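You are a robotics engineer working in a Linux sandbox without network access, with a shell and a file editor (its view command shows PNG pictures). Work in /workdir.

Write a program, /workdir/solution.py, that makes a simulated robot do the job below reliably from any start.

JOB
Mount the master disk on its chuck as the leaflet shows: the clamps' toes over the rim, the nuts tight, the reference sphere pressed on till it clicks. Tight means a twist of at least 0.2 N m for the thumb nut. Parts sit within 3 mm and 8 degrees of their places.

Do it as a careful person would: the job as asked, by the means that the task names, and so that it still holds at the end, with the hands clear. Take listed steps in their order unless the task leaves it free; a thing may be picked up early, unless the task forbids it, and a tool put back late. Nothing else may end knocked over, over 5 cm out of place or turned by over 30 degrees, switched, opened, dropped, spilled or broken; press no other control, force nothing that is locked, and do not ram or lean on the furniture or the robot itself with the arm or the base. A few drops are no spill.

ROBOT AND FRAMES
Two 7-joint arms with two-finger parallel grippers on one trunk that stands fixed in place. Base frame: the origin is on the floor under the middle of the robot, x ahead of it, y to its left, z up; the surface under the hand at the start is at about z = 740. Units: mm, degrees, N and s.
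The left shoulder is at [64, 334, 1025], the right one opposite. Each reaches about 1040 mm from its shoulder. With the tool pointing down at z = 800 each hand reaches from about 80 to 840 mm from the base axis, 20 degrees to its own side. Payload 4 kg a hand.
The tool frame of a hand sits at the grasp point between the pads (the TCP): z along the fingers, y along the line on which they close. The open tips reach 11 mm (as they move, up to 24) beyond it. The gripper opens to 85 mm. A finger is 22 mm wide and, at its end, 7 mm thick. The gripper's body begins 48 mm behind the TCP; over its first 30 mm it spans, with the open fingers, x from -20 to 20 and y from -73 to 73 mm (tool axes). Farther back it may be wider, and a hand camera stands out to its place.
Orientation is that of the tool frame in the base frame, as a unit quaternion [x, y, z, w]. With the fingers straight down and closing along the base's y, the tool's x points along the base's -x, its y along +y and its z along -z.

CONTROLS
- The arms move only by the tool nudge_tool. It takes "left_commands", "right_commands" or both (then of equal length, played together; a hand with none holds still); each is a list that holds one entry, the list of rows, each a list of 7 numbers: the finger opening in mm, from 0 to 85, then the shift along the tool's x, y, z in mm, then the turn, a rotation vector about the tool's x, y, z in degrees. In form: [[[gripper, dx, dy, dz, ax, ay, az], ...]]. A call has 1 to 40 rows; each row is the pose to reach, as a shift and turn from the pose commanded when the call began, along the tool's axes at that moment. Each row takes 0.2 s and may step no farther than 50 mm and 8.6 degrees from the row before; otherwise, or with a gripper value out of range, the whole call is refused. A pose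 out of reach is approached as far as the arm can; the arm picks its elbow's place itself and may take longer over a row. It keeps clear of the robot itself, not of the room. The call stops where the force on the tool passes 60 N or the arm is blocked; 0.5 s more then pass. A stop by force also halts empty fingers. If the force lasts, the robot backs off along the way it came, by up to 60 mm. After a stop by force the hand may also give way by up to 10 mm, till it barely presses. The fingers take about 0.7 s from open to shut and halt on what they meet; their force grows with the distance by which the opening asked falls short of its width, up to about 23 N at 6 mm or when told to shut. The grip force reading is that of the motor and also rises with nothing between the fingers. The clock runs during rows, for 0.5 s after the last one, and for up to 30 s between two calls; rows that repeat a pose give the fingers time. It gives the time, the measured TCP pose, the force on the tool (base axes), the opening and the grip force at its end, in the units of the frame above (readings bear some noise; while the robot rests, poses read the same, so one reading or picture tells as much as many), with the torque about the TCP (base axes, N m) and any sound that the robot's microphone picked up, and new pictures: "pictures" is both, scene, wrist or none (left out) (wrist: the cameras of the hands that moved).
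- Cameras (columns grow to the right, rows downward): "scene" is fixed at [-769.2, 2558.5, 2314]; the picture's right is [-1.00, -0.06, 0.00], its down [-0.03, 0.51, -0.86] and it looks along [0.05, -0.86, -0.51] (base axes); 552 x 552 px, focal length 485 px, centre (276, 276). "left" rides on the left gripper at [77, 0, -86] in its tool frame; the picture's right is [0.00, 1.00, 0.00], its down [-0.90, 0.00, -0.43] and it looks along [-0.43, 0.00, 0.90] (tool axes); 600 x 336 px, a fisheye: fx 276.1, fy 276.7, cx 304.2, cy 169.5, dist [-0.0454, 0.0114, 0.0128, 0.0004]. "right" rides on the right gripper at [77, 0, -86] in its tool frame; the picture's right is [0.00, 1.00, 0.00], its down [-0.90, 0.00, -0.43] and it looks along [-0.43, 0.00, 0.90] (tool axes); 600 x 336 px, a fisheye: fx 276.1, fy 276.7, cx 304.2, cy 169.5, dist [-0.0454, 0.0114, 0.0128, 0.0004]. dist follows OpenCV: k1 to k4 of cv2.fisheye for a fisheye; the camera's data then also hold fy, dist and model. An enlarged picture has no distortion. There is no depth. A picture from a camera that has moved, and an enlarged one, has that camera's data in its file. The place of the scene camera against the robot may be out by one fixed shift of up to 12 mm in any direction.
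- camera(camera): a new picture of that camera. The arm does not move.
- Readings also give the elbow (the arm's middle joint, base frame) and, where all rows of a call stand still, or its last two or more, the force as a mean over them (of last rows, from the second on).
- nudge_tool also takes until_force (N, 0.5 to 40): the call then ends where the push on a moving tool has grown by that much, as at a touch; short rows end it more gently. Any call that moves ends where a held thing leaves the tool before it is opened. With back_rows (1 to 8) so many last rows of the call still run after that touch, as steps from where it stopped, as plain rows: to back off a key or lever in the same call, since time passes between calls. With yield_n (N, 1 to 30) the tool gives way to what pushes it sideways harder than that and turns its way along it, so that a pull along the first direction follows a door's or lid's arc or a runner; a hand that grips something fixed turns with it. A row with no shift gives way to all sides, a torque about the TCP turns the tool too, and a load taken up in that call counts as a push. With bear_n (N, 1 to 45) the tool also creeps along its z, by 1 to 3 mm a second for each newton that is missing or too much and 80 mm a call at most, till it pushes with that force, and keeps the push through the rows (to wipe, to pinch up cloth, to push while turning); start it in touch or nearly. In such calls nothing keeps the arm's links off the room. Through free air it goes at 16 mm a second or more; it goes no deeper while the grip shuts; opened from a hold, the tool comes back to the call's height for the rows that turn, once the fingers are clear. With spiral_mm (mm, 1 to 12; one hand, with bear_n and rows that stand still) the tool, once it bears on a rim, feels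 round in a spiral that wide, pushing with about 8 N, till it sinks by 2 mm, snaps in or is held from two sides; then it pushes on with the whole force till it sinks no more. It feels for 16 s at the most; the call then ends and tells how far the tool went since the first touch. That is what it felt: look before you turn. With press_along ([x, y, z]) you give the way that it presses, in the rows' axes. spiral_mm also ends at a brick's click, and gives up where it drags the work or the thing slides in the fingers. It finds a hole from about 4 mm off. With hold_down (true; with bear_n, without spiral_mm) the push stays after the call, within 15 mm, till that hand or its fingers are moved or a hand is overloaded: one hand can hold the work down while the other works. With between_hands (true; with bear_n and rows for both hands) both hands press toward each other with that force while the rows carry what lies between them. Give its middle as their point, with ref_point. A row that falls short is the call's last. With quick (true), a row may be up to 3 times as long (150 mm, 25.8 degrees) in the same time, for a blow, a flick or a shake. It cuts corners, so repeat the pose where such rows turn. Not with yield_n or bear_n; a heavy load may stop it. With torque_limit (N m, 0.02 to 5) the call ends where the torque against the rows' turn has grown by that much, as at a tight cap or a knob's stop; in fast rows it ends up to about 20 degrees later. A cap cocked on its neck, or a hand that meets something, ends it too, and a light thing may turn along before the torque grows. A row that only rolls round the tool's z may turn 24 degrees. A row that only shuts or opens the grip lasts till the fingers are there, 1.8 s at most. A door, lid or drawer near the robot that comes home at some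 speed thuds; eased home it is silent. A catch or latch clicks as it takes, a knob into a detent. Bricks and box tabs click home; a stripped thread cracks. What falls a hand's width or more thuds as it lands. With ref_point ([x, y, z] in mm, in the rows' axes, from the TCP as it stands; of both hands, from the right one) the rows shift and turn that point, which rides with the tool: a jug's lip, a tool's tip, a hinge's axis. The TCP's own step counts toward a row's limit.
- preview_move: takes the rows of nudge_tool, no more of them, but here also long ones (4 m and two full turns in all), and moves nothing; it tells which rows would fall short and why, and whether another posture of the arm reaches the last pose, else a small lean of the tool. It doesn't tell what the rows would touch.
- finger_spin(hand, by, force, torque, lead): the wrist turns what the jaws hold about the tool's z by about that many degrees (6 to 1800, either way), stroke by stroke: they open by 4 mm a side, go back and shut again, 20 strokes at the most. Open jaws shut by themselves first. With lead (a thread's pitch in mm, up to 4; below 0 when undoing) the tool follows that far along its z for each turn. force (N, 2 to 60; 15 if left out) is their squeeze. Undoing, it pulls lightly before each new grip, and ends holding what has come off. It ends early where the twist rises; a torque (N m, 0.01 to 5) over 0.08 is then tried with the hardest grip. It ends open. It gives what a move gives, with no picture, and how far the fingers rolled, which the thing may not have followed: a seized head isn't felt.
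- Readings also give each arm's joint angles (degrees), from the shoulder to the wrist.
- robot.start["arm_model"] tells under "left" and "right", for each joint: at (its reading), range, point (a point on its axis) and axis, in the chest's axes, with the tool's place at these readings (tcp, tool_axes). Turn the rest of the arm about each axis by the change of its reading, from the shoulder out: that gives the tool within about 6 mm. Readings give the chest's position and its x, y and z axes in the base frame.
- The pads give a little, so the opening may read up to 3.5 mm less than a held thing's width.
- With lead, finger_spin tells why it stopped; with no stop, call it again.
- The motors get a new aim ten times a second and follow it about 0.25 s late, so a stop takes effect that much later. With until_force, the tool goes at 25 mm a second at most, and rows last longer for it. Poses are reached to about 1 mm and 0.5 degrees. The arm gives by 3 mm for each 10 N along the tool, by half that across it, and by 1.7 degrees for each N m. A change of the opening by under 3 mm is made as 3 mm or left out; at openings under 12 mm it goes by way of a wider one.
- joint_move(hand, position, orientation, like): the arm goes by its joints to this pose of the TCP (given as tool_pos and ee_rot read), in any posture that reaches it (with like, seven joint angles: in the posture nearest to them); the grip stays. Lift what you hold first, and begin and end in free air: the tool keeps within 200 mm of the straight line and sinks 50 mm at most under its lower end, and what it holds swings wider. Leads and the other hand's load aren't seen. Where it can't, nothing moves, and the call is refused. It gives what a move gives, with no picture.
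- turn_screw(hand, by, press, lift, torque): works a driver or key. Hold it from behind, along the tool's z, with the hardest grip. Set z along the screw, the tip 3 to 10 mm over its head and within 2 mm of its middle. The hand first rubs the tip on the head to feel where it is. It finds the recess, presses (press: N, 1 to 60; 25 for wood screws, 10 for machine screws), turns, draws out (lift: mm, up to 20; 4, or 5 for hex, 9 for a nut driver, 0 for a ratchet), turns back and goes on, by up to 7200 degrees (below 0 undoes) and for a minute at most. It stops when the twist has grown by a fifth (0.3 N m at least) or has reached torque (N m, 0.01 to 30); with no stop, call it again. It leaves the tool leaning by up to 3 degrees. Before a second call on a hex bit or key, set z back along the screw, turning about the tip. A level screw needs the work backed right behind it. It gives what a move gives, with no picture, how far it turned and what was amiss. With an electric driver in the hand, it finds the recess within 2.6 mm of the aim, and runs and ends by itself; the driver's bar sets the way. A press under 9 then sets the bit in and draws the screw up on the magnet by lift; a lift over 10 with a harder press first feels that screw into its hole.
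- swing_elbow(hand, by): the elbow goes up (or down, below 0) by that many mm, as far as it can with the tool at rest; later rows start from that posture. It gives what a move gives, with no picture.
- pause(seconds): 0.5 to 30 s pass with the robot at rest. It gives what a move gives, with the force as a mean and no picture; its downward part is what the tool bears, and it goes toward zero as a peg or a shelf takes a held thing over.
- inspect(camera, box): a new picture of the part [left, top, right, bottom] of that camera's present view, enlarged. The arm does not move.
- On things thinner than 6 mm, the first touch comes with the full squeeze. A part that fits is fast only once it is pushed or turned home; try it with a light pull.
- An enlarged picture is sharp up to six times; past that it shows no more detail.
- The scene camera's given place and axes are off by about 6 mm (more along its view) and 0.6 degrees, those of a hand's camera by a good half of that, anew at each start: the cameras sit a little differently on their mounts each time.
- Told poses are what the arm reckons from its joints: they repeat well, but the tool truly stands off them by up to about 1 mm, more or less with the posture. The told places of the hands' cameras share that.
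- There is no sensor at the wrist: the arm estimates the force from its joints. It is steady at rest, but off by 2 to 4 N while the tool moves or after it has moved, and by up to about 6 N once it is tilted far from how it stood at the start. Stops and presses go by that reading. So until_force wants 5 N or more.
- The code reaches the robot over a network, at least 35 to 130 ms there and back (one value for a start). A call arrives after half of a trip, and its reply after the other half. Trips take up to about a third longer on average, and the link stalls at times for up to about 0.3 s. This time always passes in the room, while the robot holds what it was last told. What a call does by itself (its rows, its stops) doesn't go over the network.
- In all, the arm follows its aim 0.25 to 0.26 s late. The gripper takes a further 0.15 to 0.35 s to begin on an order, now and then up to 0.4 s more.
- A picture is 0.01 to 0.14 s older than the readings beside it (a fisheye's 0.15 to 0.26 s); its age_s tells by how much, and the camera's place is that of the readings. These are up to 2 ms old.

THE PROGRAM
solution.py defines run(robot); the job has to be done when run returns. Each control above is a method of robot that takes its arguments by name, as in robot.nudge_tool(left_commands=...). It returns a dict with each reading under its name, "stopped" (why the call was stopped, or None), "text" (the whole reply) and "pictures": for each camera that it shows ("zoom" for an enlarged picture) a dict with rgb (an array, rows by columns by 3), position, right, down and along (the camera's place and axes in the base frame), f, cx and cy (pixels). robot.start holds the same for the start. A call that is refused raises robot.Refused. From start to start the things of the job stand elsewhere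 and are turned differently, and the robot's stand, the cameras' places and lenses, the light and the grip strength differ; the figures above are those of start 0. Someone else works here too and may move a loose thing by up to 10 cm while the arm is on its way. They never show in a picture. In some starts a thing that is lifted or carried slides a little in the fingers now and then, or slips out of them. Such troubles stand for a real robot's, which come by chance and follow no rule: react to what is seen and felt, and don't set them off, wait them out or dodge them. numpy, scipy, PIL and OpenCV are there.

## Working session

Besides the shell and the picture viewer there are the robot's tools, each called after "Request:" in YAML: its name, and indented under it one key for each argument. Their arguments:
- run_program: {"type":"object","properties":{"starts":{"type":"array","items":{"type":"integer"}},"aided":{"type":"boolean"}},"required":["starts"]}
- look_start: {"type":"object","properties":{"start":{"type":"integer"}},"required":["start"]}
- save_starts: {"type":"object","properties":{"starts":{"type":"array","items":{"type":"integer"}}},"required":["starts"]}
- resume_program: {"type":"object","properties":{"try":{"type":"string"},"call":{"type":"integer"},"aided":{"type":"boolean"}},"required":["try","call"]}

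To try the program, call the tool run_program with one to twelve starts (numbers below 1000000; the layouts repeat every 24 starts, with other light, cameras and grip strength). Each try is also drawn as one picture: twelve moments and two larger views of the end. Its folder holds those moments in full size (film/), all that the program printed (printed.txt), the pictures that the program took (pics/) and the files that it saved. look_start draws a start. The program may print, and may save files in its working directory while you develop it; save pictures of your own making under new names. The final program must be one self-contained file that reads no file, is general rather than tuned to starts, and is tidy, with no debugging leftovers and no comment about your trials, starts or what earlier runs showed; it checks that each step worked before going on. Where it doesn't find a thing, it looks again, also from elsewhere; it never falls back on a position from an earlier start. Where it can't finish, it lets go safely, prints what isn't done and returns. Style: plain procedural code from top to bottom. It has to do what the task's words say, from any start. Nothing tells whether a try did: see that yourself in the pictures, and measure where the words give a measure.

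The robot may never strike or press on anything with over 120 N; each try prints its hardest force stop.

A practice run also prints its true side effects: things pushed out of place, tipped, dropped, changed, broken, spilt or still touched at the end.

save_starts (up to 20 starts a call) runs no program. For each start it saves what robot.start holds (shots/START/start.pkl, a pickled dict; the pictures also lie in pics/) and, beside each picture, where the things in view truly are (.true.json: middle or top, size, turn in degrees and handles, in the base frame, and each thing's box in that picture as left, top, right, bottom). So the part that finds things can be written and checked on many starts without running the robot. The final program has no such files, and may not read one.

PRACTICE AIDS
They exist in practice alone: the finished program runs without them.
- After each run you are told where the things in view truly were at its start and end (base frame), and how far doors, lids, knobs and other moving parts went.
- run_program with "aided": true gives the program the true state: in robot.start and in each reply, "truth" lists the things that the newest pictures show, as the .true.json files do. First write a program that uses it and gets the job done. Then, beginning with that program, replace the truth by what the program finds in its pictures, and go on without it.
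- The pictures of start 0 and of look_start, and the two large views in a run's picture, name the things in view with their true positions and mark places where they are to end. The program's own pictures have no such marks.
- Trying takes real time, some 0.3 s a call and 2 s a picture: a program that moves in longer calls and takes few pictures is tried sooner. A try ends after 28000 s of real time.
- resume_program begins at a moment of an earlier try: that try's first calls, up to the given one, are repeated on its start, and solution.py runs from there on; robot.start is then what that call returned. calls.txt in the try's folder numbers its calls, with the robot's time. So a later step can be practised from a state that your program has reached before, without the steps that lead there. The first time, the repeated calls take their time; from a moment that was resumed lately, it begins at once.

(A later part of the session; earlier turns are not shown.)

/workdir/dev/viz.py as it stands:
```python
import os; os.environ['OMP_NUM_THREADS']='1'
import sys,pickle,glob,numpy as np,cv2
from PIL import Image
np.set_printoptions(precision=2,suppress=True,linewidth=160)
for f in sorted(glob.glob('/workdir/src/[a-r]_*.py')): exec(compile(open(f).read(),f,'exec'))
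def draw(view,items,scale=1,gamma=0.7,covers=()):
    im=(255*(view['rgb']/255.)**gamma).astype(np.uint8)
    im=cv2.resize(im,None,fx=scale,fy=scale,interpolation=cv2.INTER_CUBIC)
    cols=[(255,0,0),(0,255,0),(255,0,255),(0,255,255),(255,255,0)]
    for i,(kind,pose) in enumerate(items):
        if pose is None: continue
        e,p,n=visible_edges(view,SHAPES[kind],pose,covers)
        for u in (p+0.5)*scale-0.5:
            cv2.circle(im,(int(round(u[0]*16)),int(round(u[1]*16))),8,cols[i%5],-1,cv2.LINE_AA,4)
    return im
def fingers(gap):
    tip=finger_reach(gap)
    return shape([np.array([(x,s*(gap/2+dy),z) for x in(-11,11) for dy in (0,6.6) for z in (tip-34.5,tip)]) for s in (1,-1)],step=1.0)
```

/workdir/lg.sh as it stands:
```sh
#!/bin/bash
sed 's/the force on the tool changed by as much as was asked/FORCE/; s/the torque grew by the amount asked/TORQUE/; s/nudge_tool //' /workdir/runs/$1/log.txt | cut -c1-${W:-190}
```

Request:
run_program:
  starts: [16,17,18,19,21,22,23,31,33,34,35,30]
  aided: true

```text
start 16: the program ran to its end; ended at 1647 s after 734 calls; force stops 0; side effects: none; picture: runs/032_start16/film.png
truly, at the start (base frame, mm): chuck plate middle [736.0, -405.0, 765.0], turned -178.0 degrees; disk rest middle [557.0, -215.0, 752.0], turned 88.0 degrees; disk rest middle [554.0, -344.0, 752.0], turned -168.0 degrees; disk rest middle [593.0, -257.0, 752.0], turned 131.0 degrees; master disk middle [770.0, -212.0, 764.0], turned -81.0 degrees; toe clamp middle [579.0, -605.0, 753.0], turned -24.0 degrees; toe clamp middle [522.0, -427.0, 753.0], turned 63.0 degrees; toe clamp middle [642.0, -644.0, 753.0], turned 46.0 degrees; thumb nut middle [520.0, -733.0, 747.0], turned 174.0 degrees; thumb nut middle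 [615.0, -714.0, 747.0], turned -58.0 degrees; thumb nut middle [490.0, -566.0, 747.0], turned -34.0 degrees; reference sphere middle [726.0, -709.0, 750.0], turned -134.0 degrees; slotted holder middle [600.0, -100.0, 757.0], turned -90.0 degrees; gold flat middle [648.0, -15.0, 768.0], turned -90.0 degrees; blue lens middle [686.0, -15.0, 768.0], turned -90.0 degrees; slotted holder middle [670.0, -100.0, 757.0], turned -90.0 degrees
truly, at the end (base frame, mm): chuck plate middle [736.0, -405.0, 765.0], turned -178.0 degrees; disk rest middle [734.0, -339.0, 768.0], turned 79.0 degrees; disk rest middle [794.0, -436.0, 768.0], turned -174.0 degrees; disk rest middle [681.0, -439.0, 768.0], turned 116.0 degrees; master disk middle [738.0, -404.0, 787.0], turned -60.0 degrees; toe clamp middle [671.0, -371.0, 769.0], turned 152.0 degrees; toe clamp middle [738.0, -477.0, 769.0], turned -89.0 degrees; toe clamp middle [798.0, -366.0, 769.0], turned 31.0 degrees; thumb nut middle [665.0, -367.0, 790.0], turned 10.0 degrees; thumb nut middle [738.0, -486.0, 790.0], turned 129.0 degrees; thumb nut middle [805.0, -362.0, 790.0], turned 149.0 degrees; reference sphere middle [738.0, -404.0, 816.0], turned 76.0 degrees; breadboard middle [705.0, 185.0, 752.0], turned -90.0 degrees
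  ! 472 screw_down test
All parts are mounted.

start 17: the program ran to its end; ended at 1586 s after 727 calls; force stops 0; side effects: none; picture: runs/032_start17/film.png
truly, at the start (base frame, mm): chuck plate middle [657.0, -443.0, 765.0], turned -91.0 degrees; disk rest middle [508.0, -475.0, 752.0], turned 91.0 degrees; disk rest middle [498.0, -378.0, 752.0], turned 96.0 degrees; disk rest middle [441.0, -364.0, 752.0], turned -76.0 degrees; master disk middle [674.0, -224.0, 765.0], turned 119.0 degrees; toe clamp middle [734.0, -583.0, 753.0], turned 158.0 degrees; toe clamp middle [488.0, -601.0, 753.0], turned -65.0 degrees; toe clamp middle [558.0, -674.0, 753.0], turned 153.0 degrees; thumb nut middle [661.0, -710.0, 747.0], turned 74.0 degrees; thumb nut middle [660.0, -605.0, 747.0], turned 158.0 degrees; thumb nut middle [428.0, -494.0, 747.0], turned 17.0 degrees; reference sphere middle [662.0, -656.0, 750.0], turned 5.0 degrees; gold flat middle [598.0, -15.0, 768.0], turned -90.0 degrees; blue lens middle [636.0, -15.0, 768.0], turned -90.0 degrees; white screen middle [674.0, -15.0, 768.0], turned -90.0 degrees; slotted holder middle [550.0, -100.0, 757.0], turned -90.0 degrees
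truly, at the end (base frame, mm): chuck plate middle [656.0, -443.0, 765.0], turned -91.0 degrees; disk rest middle [691.0, -387.0, 768.0], turned 105.0 degrees; disk rest middle [591.0, -441.0, 768.0], turned 89.0 degrees; disk rest middle [688.0, -500.0, 768.0], turned -86.0 degrees; master disk middle [658.0, -443.0, 787.0], turned 100.0 degrees; toe clamp middle [729.0, -445.0, 769.0], turned -1.0 degrees; toe clamp middle [619.0, -505.0, 769.0], turned -121.0 degrees; toe clamp middle [622.0, -378.0, 769.0], turned 119.0 degrees; thumb nut middle [737.0, -445.0, 790.0], turned -98.0 degrees; thumb nut middle [614.0, -512.0, 790.0], turned -39.0 degrees; thumb nut middle [618.0, -372.0, 790.0], turned -164.0 degrees; reference sphere middle [658.0, -443.0, 816.0], turned 86.0 degrees; breadboard middle [655.0, 185.0, 752.0], turned -90.0 degrees; gold flat middle [598.0, -15.0, 768.0], turned -90.0 degrees
  ! 375 screw_down test
  ! 686 press_on test
All parts are mounted.

start 18: the program ran to its end; ended at 46 s after 41 calls; force stops 0; side effects: none; picture: runs/032_start18/film.png
truly, at the start (base frame, mm): chuck plate middle [605.0, -378.0, 765.0], turned -91.0 degrees; disk rest middle [303.0, -205.0, 752.0], turned -144.0 degrees; disk rest middle [430.0, -186.0, 752.0], turned 87.0 degrees; disk rest middle [584.0, -560.0, 752.0], turned 78.0 degrees; master disk middle [629.0, -170.0, 765.0], turned -11.0 degrees; toe clamp middle [523.0, -656.0, 753.0], turned 24.0 degrees; toe clamp middle [389.0, -372.0, 753.0], turned -80.0 degrees; toe clamp middle [481.0, -242.0, 753.0], turned -150.0 degrees; thumb nut middle [447.0, -546.0, 747.0], turned 88.0 degrees; thumb nut middle [650.0, -543.0, 747.0], turned -43.0 degrees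; thumb nut middle [606.0, -641.0, 747.0], turned 131.0 degrees; reference sphere middle [387.0, -568.0, 750.0], turned -21.0 degrees; slotted holder middle [500.0, -50.0, 757.0], turned -90.0 degrees; gold flat middle [548.0, 35.0, 768.0], turned -90.0 degrees; slotted holder middle [570.0, -50.0, 757.0], turned -90.0 degrees; blue lens middle [586.0, 35.0, 768.0], turned -90.0 degrees
truly, at the end (base frame, mm): chuck plate middle [605.0, -378.0, 765.0], turned -91.0 degrees; disk rest middle [303.0, -205.0, 752.0], turned -144.0 degrees; disk rest middle [430.0, -186.0, 752.0], turned 87.0 degrees; disk rest middle [584.0, -560.0, 752.0], turned 78.0 degrees; master disk middle [629.0, -170.0, 765.0], turned -11.0 degrees; toe clamp middle [523.0, -656.0, 753.0], turned 24.0 degrees; toe clamp middle [389.0, -372.0, 753.0], turned -80.0 degrees; toe clamp middle [481.0, -242.0, 753.0], turned -150.0 degrees; thumb nut middle [447.0, -546.0, 747.0], turned 88.0 degrees; thumb nut middle [650.0, -543.0, 747.0], turned -43.0 degrees; thumb nut middle [606.0, -641.0, 747.0], turned 131.0 degrees; reference sphere middle [387.0, -568.0, 750.0], turned -21.0 degrees; breadboard middle [605.0, 235.0, 752.0], turned -90.0 degrees; gold flat middle [548.0, 35.0, 768.0], turned -90.0 degrees; blue lens middle [586.0, 35.0, 768.0], turned -90.0 degrees; white screen middle [624.0, 35.0, 768.0], turned -90.0 degrees
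  ! 39 find_plate the chuck plate isn't to be seen
Stopped, as the chuck plate isn't to be seen. Not done: rest, rest, rest, disk, clamp, clamp, clamp, nut, nut, nut, sphere

start 19: the program ran to its end; ended at 2397 s after 932 calls; force stops 0; side effects: none; picture: runs/032_start19/film.png
truly, at the start (base frame, mm): chuck plate middle [585.0, -388.0, 765.0], turned -108.0 degrees; disk rest middle [742.0, -411.0, 752.0], turned -168.0 degrees; disk rest middle [522.0, -159.0, 752.0], turned 126.0 degrees; disk rest middle [391.0, -426.0, 752.0], turned 158.0 degrees; master disk middle [412.0, -182.0, 757.0], turned 91.0 degrees; toe clamp middle [733.0, -616.0, 753.0], turned 85.0 degrees; toe clamp middle [466.0, -672.0, 753.0], turned -77.0 degrees; toe clamp middle [548.0, -708.0, 753.0], turned 175.0 degrees; thumb nut middle [544.0, -572.0, 747.0], turned 29.0 degrees; thumb nut middle [640.0, -563.0, 747.0], turned 9.0 degrees; thumb nut middle [685.0, -664.0, 747.0], turned -37.0 degrees; reference sphere middle [525.0, -631.0, 750.0], turned -54.0 degrees; slotted holder middle [500.0, -50.0, 757.0], turned -90.0 degrees; gold flat middle [548.0, 35.0, 768.0], turned -90.0 degrees; blue lens middle [586.0, 35.0, 768.0], turned -90.0 degrees; slotted holder middle [570.0, -50.0, 757.0], turned -90.0 degrees
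truly, at the end (base frame, mm): chuck plate middle [582.0, -389.0, 765.0], turned -109.0 degrees; disk rest middle [595.0, -453.0, 768.0], turned -146.0 degrees; disk rest middle [521.0, -367.0, 768.0], turned 92.0 degrees; disk rest middle [632.0, -346.0, 768.0], turned 175.0 degrees; master disk middle [583.0, -389.0, 787.0], turned 59.0 degrees; toe clamp middle [570.0, -317.0, 769.0], turned 100.0 degrees; toe clamp middle [651.0, -413.0, 769.0], turned -19.0 degrees; toe clamp middle [528.0, -436.0, 769.0], turned -140.0 degrees; thumb nut middle [659.0, -416.0, 790.0], turned -162.0 degrees; thumb nut middle [521.0, -442.0, 790.0], turned -171.0 degrees; thumb nut middle [568.0, -309.0, 790.0], turned 157.0 degrees; reference sphere middle [525.0, -631.0, 750.0], turned -54.0 degrees; breadboard middle [605.0, 235.0, 752.0], turned -90.0 degrees; gold flat middle [548.0, 35.0, 768.0], turned -90.0 degrees; blue lens middle [586.0, 35.0, 768.0], turned -90.0 degrees; white screen middle [624.0, 35.0, 768.0], turned -90.0 degrees
  ! 121 pick the disk isn't where it was
  ! 439 screw_down test
  ! 929 mount_part no nut is to be seen
Stopped, as no nut is to be seen. Not done: nut, sphere

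start 21: the program ran to its end; ended at 1528 s after 680 calls; force stops 0; side effects: none; picture: runs/032_start21/film.png
truly, at the start (base frame, mm): chuck plate middle [652.0, -392.0, 765.0], turned -87.0 degrees; disk rest middle [446.0, -314.0, 752.0], turned -179.0 degrees; disk rest middle [501.0, -277.0, 752.0], turned -131.0 degrees; disk rest middle [396.0, -545.0, 752.0], turned -179.0 degrees; master disk middle [618.0, -159.0, 763.0], turned -96.0 degrees; toe clamp middle [468.0, -469.0, 753.0], turned 112.0 degrees; toe clamp middle [382.0, -416.0, 753.0], turned 25.0 degrees; toe clamp middle [587.0, -549.0, 753.0], turned -146.0 degrees; thumb nut middle [651.0, -562.0, 747.0], turned -109.0 degrees; thumb nut middle [499.0, -539.0, 747.0], turned -4.0 degrees; thumb nut middle [602.0, -615.0, 747.0], turned -139.0 degrees; reference sphere middle [420.0, -705.0, 750.0], turned 61.0 degrees; gold flat middle [548.0, 35.0, 768.0], turned -90.0 degrees; blue lens middle [586.0, 35.0, 768.0], turned -90.0 degrees; white screen middle [624.0, 35.0, 768.0], turned -90.0 degrees; slotted holder middle [570.0, -50.0, 757.0], turned -90.0 degrees
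truly, at the end (base frame, mm): chuck plate middle [652.0, -392.0, 765.0], turned -88.0 degrees; disk rest middle [687.0, -447.0, 768.0], turned 175.0 degrees; disk rest middle [587.0, -395.0, 768.0], turned -148.0 degrees; disk rest middle [683.0, -334.0, 768.0], turned -144.0 degrees; master disk middle [652.0, -391.0, 787.0], turned -112.0 degrees; toe clamp middle [613.0, -330.0, 769.0], turned 122.0 degrees; toe clamp middle [619.0, -456.0, 769.0], turned -118.0 degrees; toe clamp middle [724.0, -389.0, 769.0], turned 3.0 degrees; thumb nut middle [733.0, -389.0, 790.0], turned 76.0 degrees; thumb nut middle [609.0, -324.0, 790.0], turned -180.0 degrees; thumb nut middle [615.0, -464.0, 790.0], turned 37.0 degrees; reference sphere middle [652.0, -391.0, 816.0], turned 60.0 degrees; breadboard middle [605.0, 235.0, 752.0], turned -90.0 degrees; gold flat middle [548.0, 35.0, 768.0], turned -90.0 degrees; blue lens middle [586.0, 35.0, 768.0], turned -90.0 degrees; white screen middle [624.0, 35.0, 768.0], turned -90.0 degrees
  ! 387 screw_down test
All parts are mounted.

start 22: the program ran to its end; ended at 1580 s after 735 calls; force stops 0; side effects: none; picture: runs/032_start22/film.png
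truly, at the start (base frame, mm): chuck plate middle [645.0, -445.0, 765.0], turned -88.0 degrees; disk rest middle [568.0, -176.0, 752.0], turned 65.0 degrees; disk rest middle [549.0, -244.0, 752.0], turned 0.0 degrees; disk rest middle [506.0, -210.0, 752.0], turned -87.0 degrees; master disk middle [742.0, -214.0, 765.0], turned 82.0 degrees; toe clamp middle [506.0, -338.0, 753.0], turned -128.0 degrees; toe clamp middle [587.0, -596.0, 753.0], turned 62.0 degrees; toe clamp middle [500.0, -524.0, 753.0], turned 177.0 degrees; thumb nut middle [405.0, -538.0, 747.0], turned 95.0 degrees; thumb nut middle [470.0, -586.0, 747.0], turned 151.0 degrees; thumb nut middle [641.0, -621.0, 747.0], turned 63.0 degrees; reference sphere middle [763.0, -665.0, 750.0], turned 60.0 degrees; slotted holder middle [550.0, -100.0, 757.0], turned -90.0 degrees; gold flat middle [598.0, -15.0, 768.0], turned -90.0 degrees; blue lens middle [636.0, -15.0, 768.0], turned -90.0 degrees; slotted holder middle [620.0, -100.0, 757.0], turned -90.0 degrees
truly, at the end (base frame, mm): chuck plate middle [645.0, -445.0, 765.0], turned -88.0 degrees; disk rest middle [676.0, -387.0, 768.0], turned 51.0 degrees; disk rest middle [680.0, -500.0, 768.0], turned -26.0 degrees; disk rest middle [580.0, -447.0, 768.0], turned -110.0 degrees; master disk middle [646.0, -444.0, 787.0], turned 61.0 degrees; toe clamp middle [611.0, -510.0, 769.0], turned -118.0 degrees; toe clamp middle [717.0, -443.0, 769.0], turned 2.0 degrees; toe clamp middle [607.0, -383.0, 769.0], turned 122.0 degrees; thumb nut middle [726.0, -442.0, 790.0], turned -76.0 degrees; thumb nut middle [602.0, -376.0, 790.0], turned -12.0 degrees; thumb nut middle [607.0, -517.0, 790.0], turned -132.0 degrees; reference sphere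 middle [646.0, -444.0, 816.0], turned 86.0 degrees; breadboard middle [655.0, 185.0, 752.0], turned -90.0 degrees; gold flat middle [598.0, -15.0, 768.0], turned -90.0 degrees
  ! 381 screw_down test
  ! 694 press_on test
All parts are mounted.

start 23: the program ran to its end; ended at 2521 s after 1129 calls; force stops 0; side effects: none; picture: runs/032_start23/film.png
truly, at the start (base frame, mm): chuck plate middle [616.0, -383.0, 765.0], turned -91.0 degrees; disk rest middle [422.0, -342.0, 752.0], turned -98.0 degrees; disk rest middle [417.0, -207.0, 752.0], turned -148.0 degrees; disk rest middle [627.0, -556.0, 752.0], turned 25.0 degrees; master disk middle [609.0, -185.0, 763.0], turned -76.0 degrees; toe clamp middle [548.0, -554.0, 753.0], turned -93.0 degrees; toe clamp middle [453.0, -556.0, 753.0], turned 101.0 degrees; toe clamp middle [730.0, -531.0, 753.0], turned 82.0 degrees; thumb nut middle [541.0, -723.0, 747.0], turned -30.0 degrees; thumb nut middle [478.0, -388.0, 747.0], turned -172.0 degrees; thumb nut middle [468.0, -502.0, 747.0], turned 96.0 degrees; reference sphere middle [812.0, -653.0, 750.0], turned 170.0 degrees; slotted holder middle [500.0, -50.0, 757.0], turned -90.0 degrees; gold flat middle [548.0, 35.0, 768.0], turned -90.0 degrees; slotted holder middle [570.0, -50.0, 757.0], turned -90.0 degrees; blue lens middle [586.0, 35.0, 768.0], turned -90.0 degrees
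truly, at the end (base frame, mm): chuck plate middle [616.0, -383.0, 765.0], turned -91.0 degrees; disk rest middle [551.0, -382.0, 768.0], turned -98.0 degrees; disk rest middle [650.0, -327.0, 768.0], turned -173.0 degrees; disk rest middle [648.0, -440.0, 768.0], turned 34.0 degrees; master disk middle [617.0, -383.0, 787.0], turned -91.0 degrees; toe clamp middle [688.0, -384.0, 769.0], turned 0.0 degrees; toe clamp middle [581.0, -320.0, 769.0], turned 119.0 degrees; toe clamp middle [578.0, -446.0, 769.0], turned -121.0 degrees; thumb nut middle [500.0, -561.0, 747.0], turned 168.0 degrees; thumb nut middle [697.0, -384.0, 790.0], turned -9.0 degrees; thumb nut middle [576.0, -312.0, 790.0], turned -76.0 degrees; reference sphere middle [812.0, -653.0, 750.0], turned 170.0 degrees; disk pad middle [536.0, -196.0, 744.0], turned 97.0 degrees; leaflet middle [870.0, -400.0, 873.0], turned -90.0 degrees; breadboard middle [605.0, 235.0, 752.0], turned -90.0 degrees; slotted holder middle [570.0, -50.0, 757.0], turned -90.0 degrees
  ! 167 pick a move didn't arrive: stopped in row 7 (right hand): the held thing left the tool; the commanded pose is now the measured one
  ! 393 pick a move didn't arrive: stopped in row 6 (right hand): the held thing left the tool; the commanded pose is now the measured one
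  ! 633 screw_down test
  ! 844 bring_over a move didn't arrive: out of reach
  ! 898 bring_over a move didn't arrive: out of reach
  ! 948 bring_over a move didn't arrive: out of reach
  ! 998 bring_over a move didn't arrive: out of reach
  ! 1048 bring_over a move didn't arrive: out of reach
  ! 1098 bring_over a move didn't arrive: out of reach
CAP reached

start 31: the program ran to its end; ended at 1666 s after 755 calls; force stops 0; side effects: none; picture: runs/032_start31/film.png
truly, at the start (base frame, mm): chuck plate middle [643.0, -365.0, 765.0], turned -97.0 degrees; disk rest middle [347.0, -337.0, 752.0], turned 53.0 degrees; disk rest middle [438.0, -244.0, 752.0], turned -51.0 degrees; disk rest middle [504.0, -154.0, 752.0], turned 3.0 degrees; master disk middle [669.0, -146.0, 763.0], turned -90.0 degrees; toe clamp middle [491.0, -386.0, 753.0], turned 85.0 degrees; toe clamp middle [569.0, -514.0, 753.0], turned 138.0 degrees; toe clamp middle [466.0, -496.0, 753.0], turned 48.0 degrees; thumb nut middle [675.0, -645.0, 747.0], turned 80.0 degrees; thumb nut middle [522.0, -687.0, 747.0], turned -143.0 degrees; thumb nut middle [381.0, -399.0, 747.0], turned -49.0 degrees; reference sphere middle [564.0, -640.0, 750.0], turned -178.0 degrees; slotted holder middle [500.0, -50.0, 757.0], turned -90.0 degrees; gold flat middle [548.0, 35.0, 768.0], turned -90.0 degrees; slotted holder middle [570.0, -50.0, 757.0], turned -90.0 degrees; blue lens middle [586.0, 35.0, 768.0], turned -90.0 degrees
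truly, at the end (base frame, mm): chuck plate middle [643.0, -365.0, 765.0], turned -97.0 degrees; disk rest middle [578.0, -357.0, 768.0], turned 57.0 degrees; disk rest middle [683.0, -314.0, 768.0], turned -57.0 degrees; disk rest middle [668.0, -426.0, 768.0], turned -32.0 degrees; master disk middle [644.0, -366.0, 787.0], turned -101.0 degrees; toe clamp middle [599.0, -423.0, 769.0], turned -127.0 degrees; toe clamp middle [614.0, -298.0, 769.0], turned 112.0 degrees; toe clamp middle [714.0, -375.0, 769.0], turned -7.0 degrees; thumb nut middle [723.0, -376.0, 790.0], turned -101.0 degrees; thumb nut middle [593.0, -430.0, 790.0], turned 45.0 degrees; thumb nut middle [611.0, -291.0, 790.0], turned 127.0 degrees; reference sphere middle [644.0, -366.0, 816.0], turned 116.0 degrees; breadboard middle [605.0, 235.0, 752.0], turned -90.0 degrees; gold flat middle [548.0, 35.0, 768.0], turned -90.0 degrees; blue lens middle [586.0, 35.0, 768.0], turned -90.0 degrees; white screen middle [624.0, 35.0, 768.0], turned -90.0 degrees
  ! 220 pick the fingers didn't close on the clamp
  ! 421 screw_down test
All parts are mounted.

start 33: the program ran to its end; ended at 1612 s after 732 calls; force stops 0; side effects: none; picture: runs/032_start33/film.png
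truly, at the start (base frame, mm): chuck plate middle [655.0, -430.0, 765.0], turned -90.0 degrees; disk rest middle [492.0, -267.0, 752.0], turned -1.0 degrees; disk rest middle [505.0, -350.0, 752.0], turned -61.0 degrees; disk rest middle [601.0, -197.0, 752.0], turned 24.0 degrees; master disk middle [710.0, -240.0, 765.0], turned 96.0 degrees; toe clamp middle [380.0, -532.0, 753.0], turned -126.0 degrees; toe clamp middle [601.0, -567.0, 753.0], turned -150.0 degrees; toe clamp middle [658.0, -688.0, 753.0], turned -118.0 degrees; thumb nut middle [603.0, -796.0, 747.0], turned 86.0 degrees; thumb nut middle [613.0, -749.0, 747.0], turned 121.0 degrees; thumb nut middle [767.0, -592.0, 747.0], turned 17.0 degrees; reference sphere middle [705.0, -563.0, 750.0], turned 41.0 degrees; slotted holder middle [550.0, -100.0, 757.0], turned -90.0 degrees; gold flat middle [598.0, -15.0, 768.0], turned -90.0 degrees; blue lens middle [636.0, -15.0, 768.0], turned -90.0 degrees; slotted holder middle [620.0, -100.0, 757.0], turned -90.0 degrees
truly, at the end (base frame, mm): chuck plate middle [655.0, -430.0, 765.0], turned -90.0 degrees; disk rest middle [589.0, -430.0, 768.0], turned -20.0 degrees; disk rest middle [688.0, -487.0, 768.0], turned -69.0 degrees; disk rest middle [688.0, -373.0, 768.0], turned 10.0 degrees; master disk middle [654.0, -428.0, 787.0], turned 77.0 degrees; toe clamp middle [619.0, -492.0, 769.0], turned -120.0 degrees; toe clamp middle [619.0, -368.0, 769.0], turned 119.0 degrees; toe clamp middle [728.0, -430.0, 769.0], turned 0.0 degrees; thumb nut middle [614.0, -500.0, 790.0], turned -85.0 degrees; thumb nut middle [736.0, -430.0, 790.0], turned -77.0 degrees; thumb nut middle [615.0, -360.0, 790.0], turned -145.0 degrees; reference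 sphere middle [654.0, -428.0, 816.0], turned 83.0 degrees; breadboard middle [655.0, 185.0, 752.0], turned -90.0 degrees; gold flat middle [598.0, -15.0, 768.0], turned -90.0 degrees
  ! 397 screw_down test
All parts are mounted.

start 34: the program ran to its end; ended at 2047 s after 901 calls; force stops 0; side effects: none; picture: runs/032_start34/film.png
truly, at the start (base frame, mm): chuck plate middle [611.0, -482.0, 765.0], turned -93.0 degrees; disk rest middle [391.0, -426.0, 752.0], turned -62.0 degrees; disk rest middle [474.0, -425.0, 752.0], turned -31.0 degrees; disk rest middle [338.0, -218.0, 752.0], turned -90.0 degrees; master disk middle [698.0, -257.0, 764.0], turned 84.0 degrees; toe clamp middle [622.0, -718.0, 753.0], turned 69.0 degrees; toe clamp middle [467.0, -605.0, 753.0], turned -113.0 degrees; toe clamp middle [413.0, -744.0, 753.0], turned 128.0 degrees; thumb nut middle [509.0, -341.0, 747.0], turned 168.0 degrees; thumb nut middle [547.0, -726.0, 747.0], turned -163.0 degrees; thumb nut middle [405.0, -635.0, 747.0], turned 87.0 degrees; reference sphere middle [486.0, -700.0, 750.0], turned 116.0 degrees; gold flat middle [548.0, -65.0, 768.0], turned -90.0 degrees; blue lens middle [586.0, -65.0, 768.0], turned -90.0 degrees; slotted holder middle [500.0, -150.0, 757.0], turned -90.0 degrees; white screen middle [624.0, -65.0, 768.0], turned -90.0 degrees
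truly, at the end (base frame, mm): chuck plate middle [604.0, -484.0, 765.0], turned -97.0 degrees; disk rest middle [630.0, -544.0, 768.0], turned -67.0 degrees; disk rest middle [644.0, -431.0, 768.0], turned -25.0 degrees; disk rest middle [539.0, -475.0, 768.0], turned -118.0 degrees; master disk middle [606.0, -484.0, 787.0], turned 54.0 degrees; toe clamp middle [560.0, -541.0, 769.0], turned -127.0 degrees; toe clamp middle [676.0, -492.0, 769.0], turned -7.0 degrees; toe clamp middle [576.0, -417.0, 769.0], turned 113.0 degrees; thumb nut middle [684.0, -494.0, 790.0], turned -39.0 degrees; thumb nut middle [555.0, -548.0, 790.0], turned 6.0 degrees; thumb nut middle [573.0, -409.0, 790.0], turned -107.0 degrees; reference sphere middle [606.0, -484.0, 816.0], turned 80.0 degrees; breadboard middle [605.0, 135.0, 752.0], turned -90.0 degrees
  ! 451 screw_down test
  ! 532 stroke the nut has left its stud
  ! 806 measure_seat the plate isn't where it was
All parts are mounted.

start 35: the program ran to its end; ended at 1980 s after 857 calls; force stops 0; side effects: none; picture: runs/032_start35/film.png
truly, at the start (base frame, mm): chuck plate middle [716.0, -411.0, 765.0], turned -90.0 degrees; disk rest middle [545.0, -116.0, 752.0], turned 163.0 degrees; disk rest middle [458.0, -259.0, 752.0], turned 167.0 degrees; disk rest middle [573.0, -303.0, 752.0], turned 169.0 degrees; master disk middle [652.0, -202.0, 765.0], turned -174.0 degrees; toe clamp middle [770.0, -639.0, 753.0], turned 170.0 degrees; toe clamp middle [668.0, -586.0, 753.0], turned 168.0 degrees; toe clamp middle [540.0, -623.0, 753.0], turned 94.0 degrees; thumb nut middle [515.0, -304.0, 747.0], turned 171.0 degrees; thumb nut middle [528.0, -498.0, 747.0], turned 110.0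 degrees; thumb nut middle [811.0, -710.0, 747.0], turned 4.0 degrees; reference sphere middle [861.0, -656.0, 750.0], turned -167.0 degrees; slotted holder middle [600.0, -50.0, 757.0], turned -90.0 degrees; gold flat middle [648.0, 35.0, 768.0], turned -90.0 degrees; slotted holder middle [670.0, -50.0, 757.0], turned -90.0 degrees; disk pad middle [619.0, -218.0, 744.0], turned 106.0 degrees
truly, at the end (base frame, mm): chuck plate middle [716.0, -411.0, 765.0], turned -90.0 degrees; disk rest middle [749.0, -355.0, 768.0], turned 122.0 degrees; disk rest middle [651.0, -411.0, 768.0], turned 150.0 degrees; disk rest middle [749.0, -468.0, 768.0], turned 163.0 degrees; master disk middle [716.0, -412.0, 787.0], turned 168.0 degrees; toe clamp middle [680.0, -474.0, 769.0], turned -123.0 degrees; toe clamp middle [680.0, -349.0, 769.0], turned 120.0 degrees; toe clamp middle [789.0, -412.0, 769.0], turned 0.0 degrees; thumb nut middle [676.0, -341.0, 790.0], turned -37.0 degrees; thumb nut middle [797.0, -412.0, 790.0], turned -78.0 degrees; thumb nut middle [675.0, -481.0, 790.0], turned -171.0 degrees; reference sphere middle [716.0, -412.0, 816.0], turned 61.0 degrees; breadboard middle [705.0, 235.0, 752.0], turned -90.0 degrees; gold flat middle [648.0, 35.0, 768.0], turned -90.0 degrees
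  ! 166 bring_over a move didn't arrive: stopped in row 10 (right hand): the held thing left the tool; the commanded pose is now the measured one
  ! 487 screw_down test
  ! 636 pick the fingers didn't close on the nut
All parts are mounted.

start 30: the program ran to its end; ended at 1532 s after 693 calls; force stops 0; side effects: none; picture: runs/032_start30/film.png
truly, at the start (base frame, mm): chuck plate middle [727.0, -364.0, 765.0], turned -93.0 degrees; disk rest middle [586.0, -360.0, 752.0], turned 70.0 degrees; disk rest middle [805.0, -198.0, 752.0], turned -137.0 degrees; disk rest middle [563.0, -253.0, 752.0], turned -99.0 degrees; master disk middle [693.0, -161.0, 765.0], turned -78.0 degrees; toe clamp middle [763.0, -634.0, 753.0], turned -41.0 degrees; toe clamp middle [556.0, -413.0, 753.0], turned -28.0 degrees; toe clamp middle [603.0, -610.0, 753.0], turned 102.0 degrees; thumb nut middle [745.0, -734.0, 747.0], turned 19.0 degrees; thumb nut middle [605.0, -528.0, 747.0], turned 68.0 degrees; thumb nut middle [757.0, -516.0, 747.0], turned 168.0 degrees; reference sphere middle [661.0, -555.0, 750.0], turned -125.0 degrees; slotted holder middle [600.0, -50.0, 757.0], turned -90.0 degrees; gold flat middle [648.0, 35.0, 768.0], turned -90.0 degrees; slotted holder middle [670.0, -50.0, 757.0], turned -90.0 degrees; blue lens middle [686.0, 35.0, 768.0], turned -90.0 degrees
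truly, at the end (base frame, mm): chuck plate middle [727.0, -364.0, 765.0], turned -93.0 degrees; disk rest middle [763.0, -309.0, 768.0], turned 76.0 degrees; disk rest middle [662.0, -360.0, 768.0], turned -120.0 degrees; disk rest middle [756.0, -423.0, 768.0], turned -117.0 degrees; master disk middle [729.0, -364.0, 787.0], turned -90.0 degrees; toe clamp middle [800.0, -369.0, 769.0], turned -4.0 degrees; toe clamp middle [688.0, -424.0, 769.0], turned -124.0 degrees; toe clamp middle [695.0, -300.0, 769.0], turned 117.0 degrees; thumb nut middle [682.0, -432.0, 790.0], turned -123.0 degrees; thumb nut middle [808.0, -369.0, 790.0], turned -112.0 degrees; thumb nut middle [691.0, -292.0, 790.0], turned -3.0 degrees; reference sphere middle [729.0, -364.0, 816.0], turned 63.0 degrees; breadboard middle [705.0, 235.0, 752.0], turned -90.0 degrees; gold flat middle [648.0, 35.0, 768.0], turned -90.0 degrees
  ! 409 screw_down test
All parts are mounted.
```

```bash
cd /workdir; cat dev/ov.py; ./lg.sh 032_start18; echo ----; W=200 ./lg.sh 032_start19 | sed -n '/^NUT 7/,$p' | grep -v "lower left" | head -50
```

```text
# ov.py run cols scale ids...   overlays of the best fits
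exec(open('/workdir/dev/viz.py').read())
def views(d):
    L=pickle.load(open(d+'/log.pkl','rb'))
    for v in L['log']:
        v['rgb']=cv2.imdecode(v['rgb'],1); v['covers']=[(fingers_shape(round(v['gap'])),v['tool'])]
    return L
def overlay(v):
    best={}
    for k,p,sup,g in v['fits']:
        if sup>=best.get(k,(None,-1))[1]: best[k]=(p,sup)
    cov=[(SHAPES[k],v['plate']@p) for k,p in v['mounted']]+([(SHAPES[v['held']],best[v['held']][0])] if v['held'] in best else [])
    im=draw(v,[(k,p) for k,(p,_) in best.items()],covers=cov)
    im=cv2.resize(im,(600,600)) if im.shape[0]!=600 else im
    cv2.putText(im,f"{v['id']} "+' '.join(f'{k} {x[1]:.2f}' for k,x in best.items()),(5,25),0,.8,(255,255,0),2)
    return im
def sheet(ims,cols,scale,out='/workdir/pics/m0.png'):
    while len(ims)%cols: ims.append(ims[0]*0)
    a=np.vstack([np.hstack(ims[i:i+cols]) for i in range(0,len(ims),cols)])
    Image.fromarray(cv2.resize(a,None,fx=scale,fy=scale,interpolation=cv2.INTER_AREA)).save(out)
if __name__=='__main__':
    L=views(glob.glob('/workdir/runs/'+sys.argv[1])[0])
    sheet([overlay(L['log'][int(i)]) for i in sys.argv[4:]],int(sys.argv[2]),float(sys.argv[3]))
 survey 0 call 20
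 survey 60 call 39
  ! 39 find_plate the chuck plate isn't to be seen
grip force 0.2
----
NUT 7 call 288
 v 53 near nut ([684.1, -665.0, 741.0], 0) 0.8
 v 53 ANY nut ([684.4, -664.9, 739.9], 1) 0.85 spot [684.0, -664.0]
 plan pitch 9 turn 43 w 26 then None score -2.44
 v 55 near nut ([684.7, -664.5, 740.0], 1) 0.64
 took nut gap 25.5 call 303
 v 56 grip [2.39, 0.05, 27.27] was [2.84, -0.0, 27.29] tilt [-9.36, -0.12] 0.86 gap 25.5
 v 56 seat [-0.18, -0.2, -0.09] 0.71
 goal [569.15, -307.95, 810.21] off [0.55, 0.25, 10.99] call 311
  # 314 row 8 : FORCE  pos [569.1, -310.9, 814.9] F [2.5, 0.3, 0.9] gap 25.3
  pull True 0.1
 strokes 2257! 2262s! 2267s! 2286s 2304s 2304.23 True
 v 57 seat [0.11, 0.56, 0.02] 0.73
 v 57 seated nut 0.05 [-0.02, 0.06, -0.05] [-0.12, -0.02, -0.0] 0.81 call 417 t 888.5
NUT 8 call 417
 v 58 near nut ([639.1, -563.4, 741.0], 0) 0.94
 plan pitch 0 turn 52 w 26 then None score -0.75
 v 59 near nut ([639.2, -563.6, 741.1], 0) 0.94
 took nut gap 25.5 call 429
 v 60 grip [0.33, 0.08, 28.06] was [0.34, -0.0, 28.05] tilt [-0.31, -0.06] 0.88 gap 25.5
 v 60 seat [-0.04, 0.27, -0.08] 0.75
 goal [524.48, -442.71, 810.98] off [0.22, 0.41, 11.72] call 436
  # 437 row 5 : FORCE  pos [524.8, -442.5, 818.1] F [3.3, -0.9, 1.7] gap 25.5
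  # 439 row 5 : FORCE  pos [524.4, -442.4, 817.6] F [3.6, -0.7, -0.7] gap 25.3
  pull True 0.1
 INJECT at 112.0
  ! 439 screw_down test
 survey 0.0 call 460
 v 67 plate again [1.04, -1.23] ([0.2, 0.7, -0.2], np.float64(0.3)) 0.7
 v 68 seat [0.14, 1.03, -0.07] 0.74
 v 68 seated nut 5.57 [0.07, -0.03, 5.57] [-0.03, 0.3, 0.0] 0.75 call 468 t 990.3
 further 5.57
 strokes 2715! 2728s! 2732s! 2750s 2768s 2768.5 True
 v 69 seat [-2.06, 0.35, -0.17] 0.65
 v 69 seated nut inf [0.0, -0.05, -0.56] [0.09, 0.05, -0.0] 0.18 call 584 t 1310.3
 survey 0.0 call 604
 v 76 plate again [-0.96, -1.23] ([-2.2, 0.4, -0.1], np.float64(118.8)) 0.71
 v 77 seat [-0.21, -0.0, -0.18] 0.68
 v 77 seated nut inf [-0.0, -0.01, -1.19] [0.04, -0.02, 0.0] 0.1 call 612 t 1368.4
 v 78 near nut ([567.8, -400.8, 775.0], 0) 0.0
 v 78 ANY nut ([575.1, -396.5, 789.6], 76) 0.24 spot [552.48, -414.43]
 v 80 near nut ([592.6, -435.6, 775.0], 0) 0.17
 v 80 ANY nut ([566.7, -414.3, 811.6], 47) 0.3 spot [579.77, -428.22]
 v 82 near nut ([600.9, -432.1, 775.0], 0) 0.24
 v 82 ANY nut ([594.2, -425.0, 801.0], 89) 0.23 spot [608.82, -418.68]
 v 84 near nut ([612.9, -406.1, 775.0], 0) 0.21
 v 84 ANY nut ([603.9, -380.0, 809.8], 30) 0.26 spot [622.61, -391.39]
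 v 86 near nut ([618.9, -358.0, 775.0], 0) 0.08
 v 86 ANY nut None 0.0 spot [613.07, -362.34]
 v 88 near nut ([570.5, -355.7, 775.0], 0) 0.13
```

```bash
cd /workdir; W=260 ./lg.sh 032_start23 | sed -n '/^NUT 9/,$p' | grep -v "lower left" | head -34; echo; W=200 ./lg.sh 032_start34 | sed -n '/^NUT 8/,/^SPHERE/p' | grep -v "lower left" | head -50
```

```text
NUT 9 call 697
 v 98 near nut ([562.4, -758.7, 739.8], 0) 0.78
 v 98 ANY nut ([565.1, -758.2, 753.7], 178) 0.79 spot [562.0, -754.0]
 plan pitch 0 turn 165 w 26 then 178 score -7.46
 v 100 near nut ([565.0, -758.2, 753.7], 178) 0.76
 took nut gap 26.1 call 712
 set down [500.0, -560.0, 739.86] call 717
 v 101 near nut ([498.0, -561.0, 739.8], 0) 0.69
 v 101 ANY nut ([500.1, -559.9, 754.0], 180) 0.73 spot [500.0, -560.0]
 plan pitch 45 turn 91 w 26 then 90 score -0.17
 v 103 near nut ([501.0, -559.1, 754.0], 180) 0.73
 took nut gap 26.1 call 732
 set down [500.0, -560.0, 739.86] call 737
 v 104 near nut ([504.9, -559.4, 739.9], 0) 0.35
 v 104 ANY nut ([506.0, -549.7, 751.8], 90) 0.74 spot [500.0, -560.0]
 plan pitch 45 turn 106 w 26 then 0 score -0.23
 v 106 near nut ([506.3, -548.3, 751.9], 90) 0.66
 took nut gap 25.4 call 752
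  # 754 row 4 : the held thing left the tool  pos [503.0, -547.9, 822.9] F [0.9, 0.4, -1.8] gap 0.0
 set down [500.0, -560.0, 739.86] call 758
 v 107 near nut ([487.4, -548.5, 739.9], 0) 0.0
 survey 40 call 781
 v 114 plate again [-4.05, -5.01] ([0.4, 0.1, -0.1], np.float64(-0.2)) 0.72
 v 115 near nut ([761.4, -555.0, 739.9], 0) 0.51
 v 115 ANY nut ([760.7, -545.6, 752.9], 91) 0.81 spot [758.0, -554.0]
 plan pitch -50 turn 181 w 19.8 then 91 score -37.7
 v 117 near nut ([761.5, -545.8, 752.9], 91) 0.76
 took nut gap 15.2 call 799
  # 803 row 6 : FORCE  pos [496.0, -550.0, 765.0] F [0.9, 0.1, -1.8] gap 14.8
 set down [500.0, -560.0, 739.86] call 805
 v 118 near nut ([499.9, -560.0, 739.9], 0) 0.32
 v 118 ANY nut ([508.6, -555.1, 750.9], 90) 0.74 spot [500.0, -560.0]
 plan pitch 45 turn 62 w 26 then 0 score -0.05
 v 120 near nut ([510.2, -553.6, 751.0], 90) 0.63

NUT 8 call 429
 v 61 near nut ([546.8, -725.7, 739.9], 0) 0.96
 plan pitch 0 turn 54 w 26 then None score -0.76
 v 62 near nut ([547.2, -725.8, 739.9], 0) 0.94
 took nut gap 26.0 call 441
 v 63 grip [0.26, 0.0, 26.61] was [0.11, 0.0, 26.61] tilt [0.11, -0.21] 0.95 gap 26.0
 v 63 seat [-0.32, -0.19, -0.05] 0.86
 goal [567.1, -549.89, 808.48] off [0.1, 0.39, 11.22] call 448
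  # 449 row 5 : FORCE  pos [567.2, -549.7, 815.0] F [0.8, -0.8, 1.7] gap 26.0
  # 451 row 7 : FORCE  pos [567.0, -549.9, 814.7] F [-0.9, -0.7, 0.2] gap 26.0
  pull True 0.1
 INJECT at 112.0
  ! 451 screw_down test
 survey 0.0 call 472
 v 70 plate again [0.0, 0.0] ([0.3, -0.4, -0.0], np.float64(-0.1)) 0.77
 v 71 seat [-0.27, 0.14, -0.0] 0.7
 v 71 seated nut 5.73 [0.11, 0.06, 5.73] [-0.06, 0.18, 0.0] 0.86 call 480 t 993.5
 further 5.73
  ! 532 stroke the nut has left its stud
 survey 0.0 call 555
 v 78 plate again [0.0, 0.0] ([-4.7, -0.8, 0.1], np.float64(-3.9)) 0.77
 v 79 seat [-0.3, 0.31, 0.01] 0.72
 v 79 seated nut 3.69 [0.06, 0.01, 3.69] [0.02, 0.19, -0.0] 0.83 call 563 t 1202.6
 further 3.69
 strokes 2515! 2534s 2678! 2679s! 2692s! 2711s 2710.8 True
 v 80 seat [-1.05, -0.22, -0.13] 0.48
 v 80 seated nut 1.81 [0.07, -0.06, -1.81] [0.25, 0.44, -0.0] 0.59 call 658 t 1452.6
NUT 9 call 658
 v 81 near nut ([584.1, -571.2, 754.9], 0) 0.12
 v 81 ANY nut None 0.0 spot [572.0, -564.0]
 v 83 near nut ([629.5, -412.4, 754.9], 0) 0.15
 v 83 ANY nut ([591.1, -421.8, 799.0], 162) 0.23 spot [620.0, -404.0]
 v 85 near nut ([533.6, -432.4, 754.9], 0) 0.13
 v 85 ANY nut None 0.0 spot [528.0, -436.0]
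 v 87 near nut ([583.5, -402.8, 754.9], 0) 0.0
 v 87 ANY nut None 0.0 spot [596.0, -394.0]
 v 89 near nut ([509.1, -341.1, 739.9], 0) 0.97
 plan pitch 0 turn 46 w 26 then None score -0.76
 v 90 near nut ([509.0, -340.9, 739.9], 0) 0.97
 took nut gap 26.0 call 694
 v 91 grip [0.19, -0.06, 27.58] was [0.19, 0.0, 27.58] tilt [-0.2, 0.08] 0.94 gap 26.0
 v 91 seat [-2.18, -2.14, 0.06] 0.64
 goal [684.93, -493.82, 809.56] off [-0.13, 0.32, 10.04] call 700
  # 703 row 10 : FORCE  pos [684.9, -494.4, 816.0] F [-2.3, -1.8, -2.1] gap 26.0
  pull True 0.0
 strokes 2276! 2279s! 2286s! 2293s! 2303s! 2302.65 True
  ! 806 measure_seat the plate isn't where it was
 survey 0.0 call 826
 v 99 plate again [0.0, 0.0] ([-2.2, -1.2, -0.1], np.float64(-0.6)) 0.74
 v 100 seat [-0.34, -0.0, -0.06] 0.75
```

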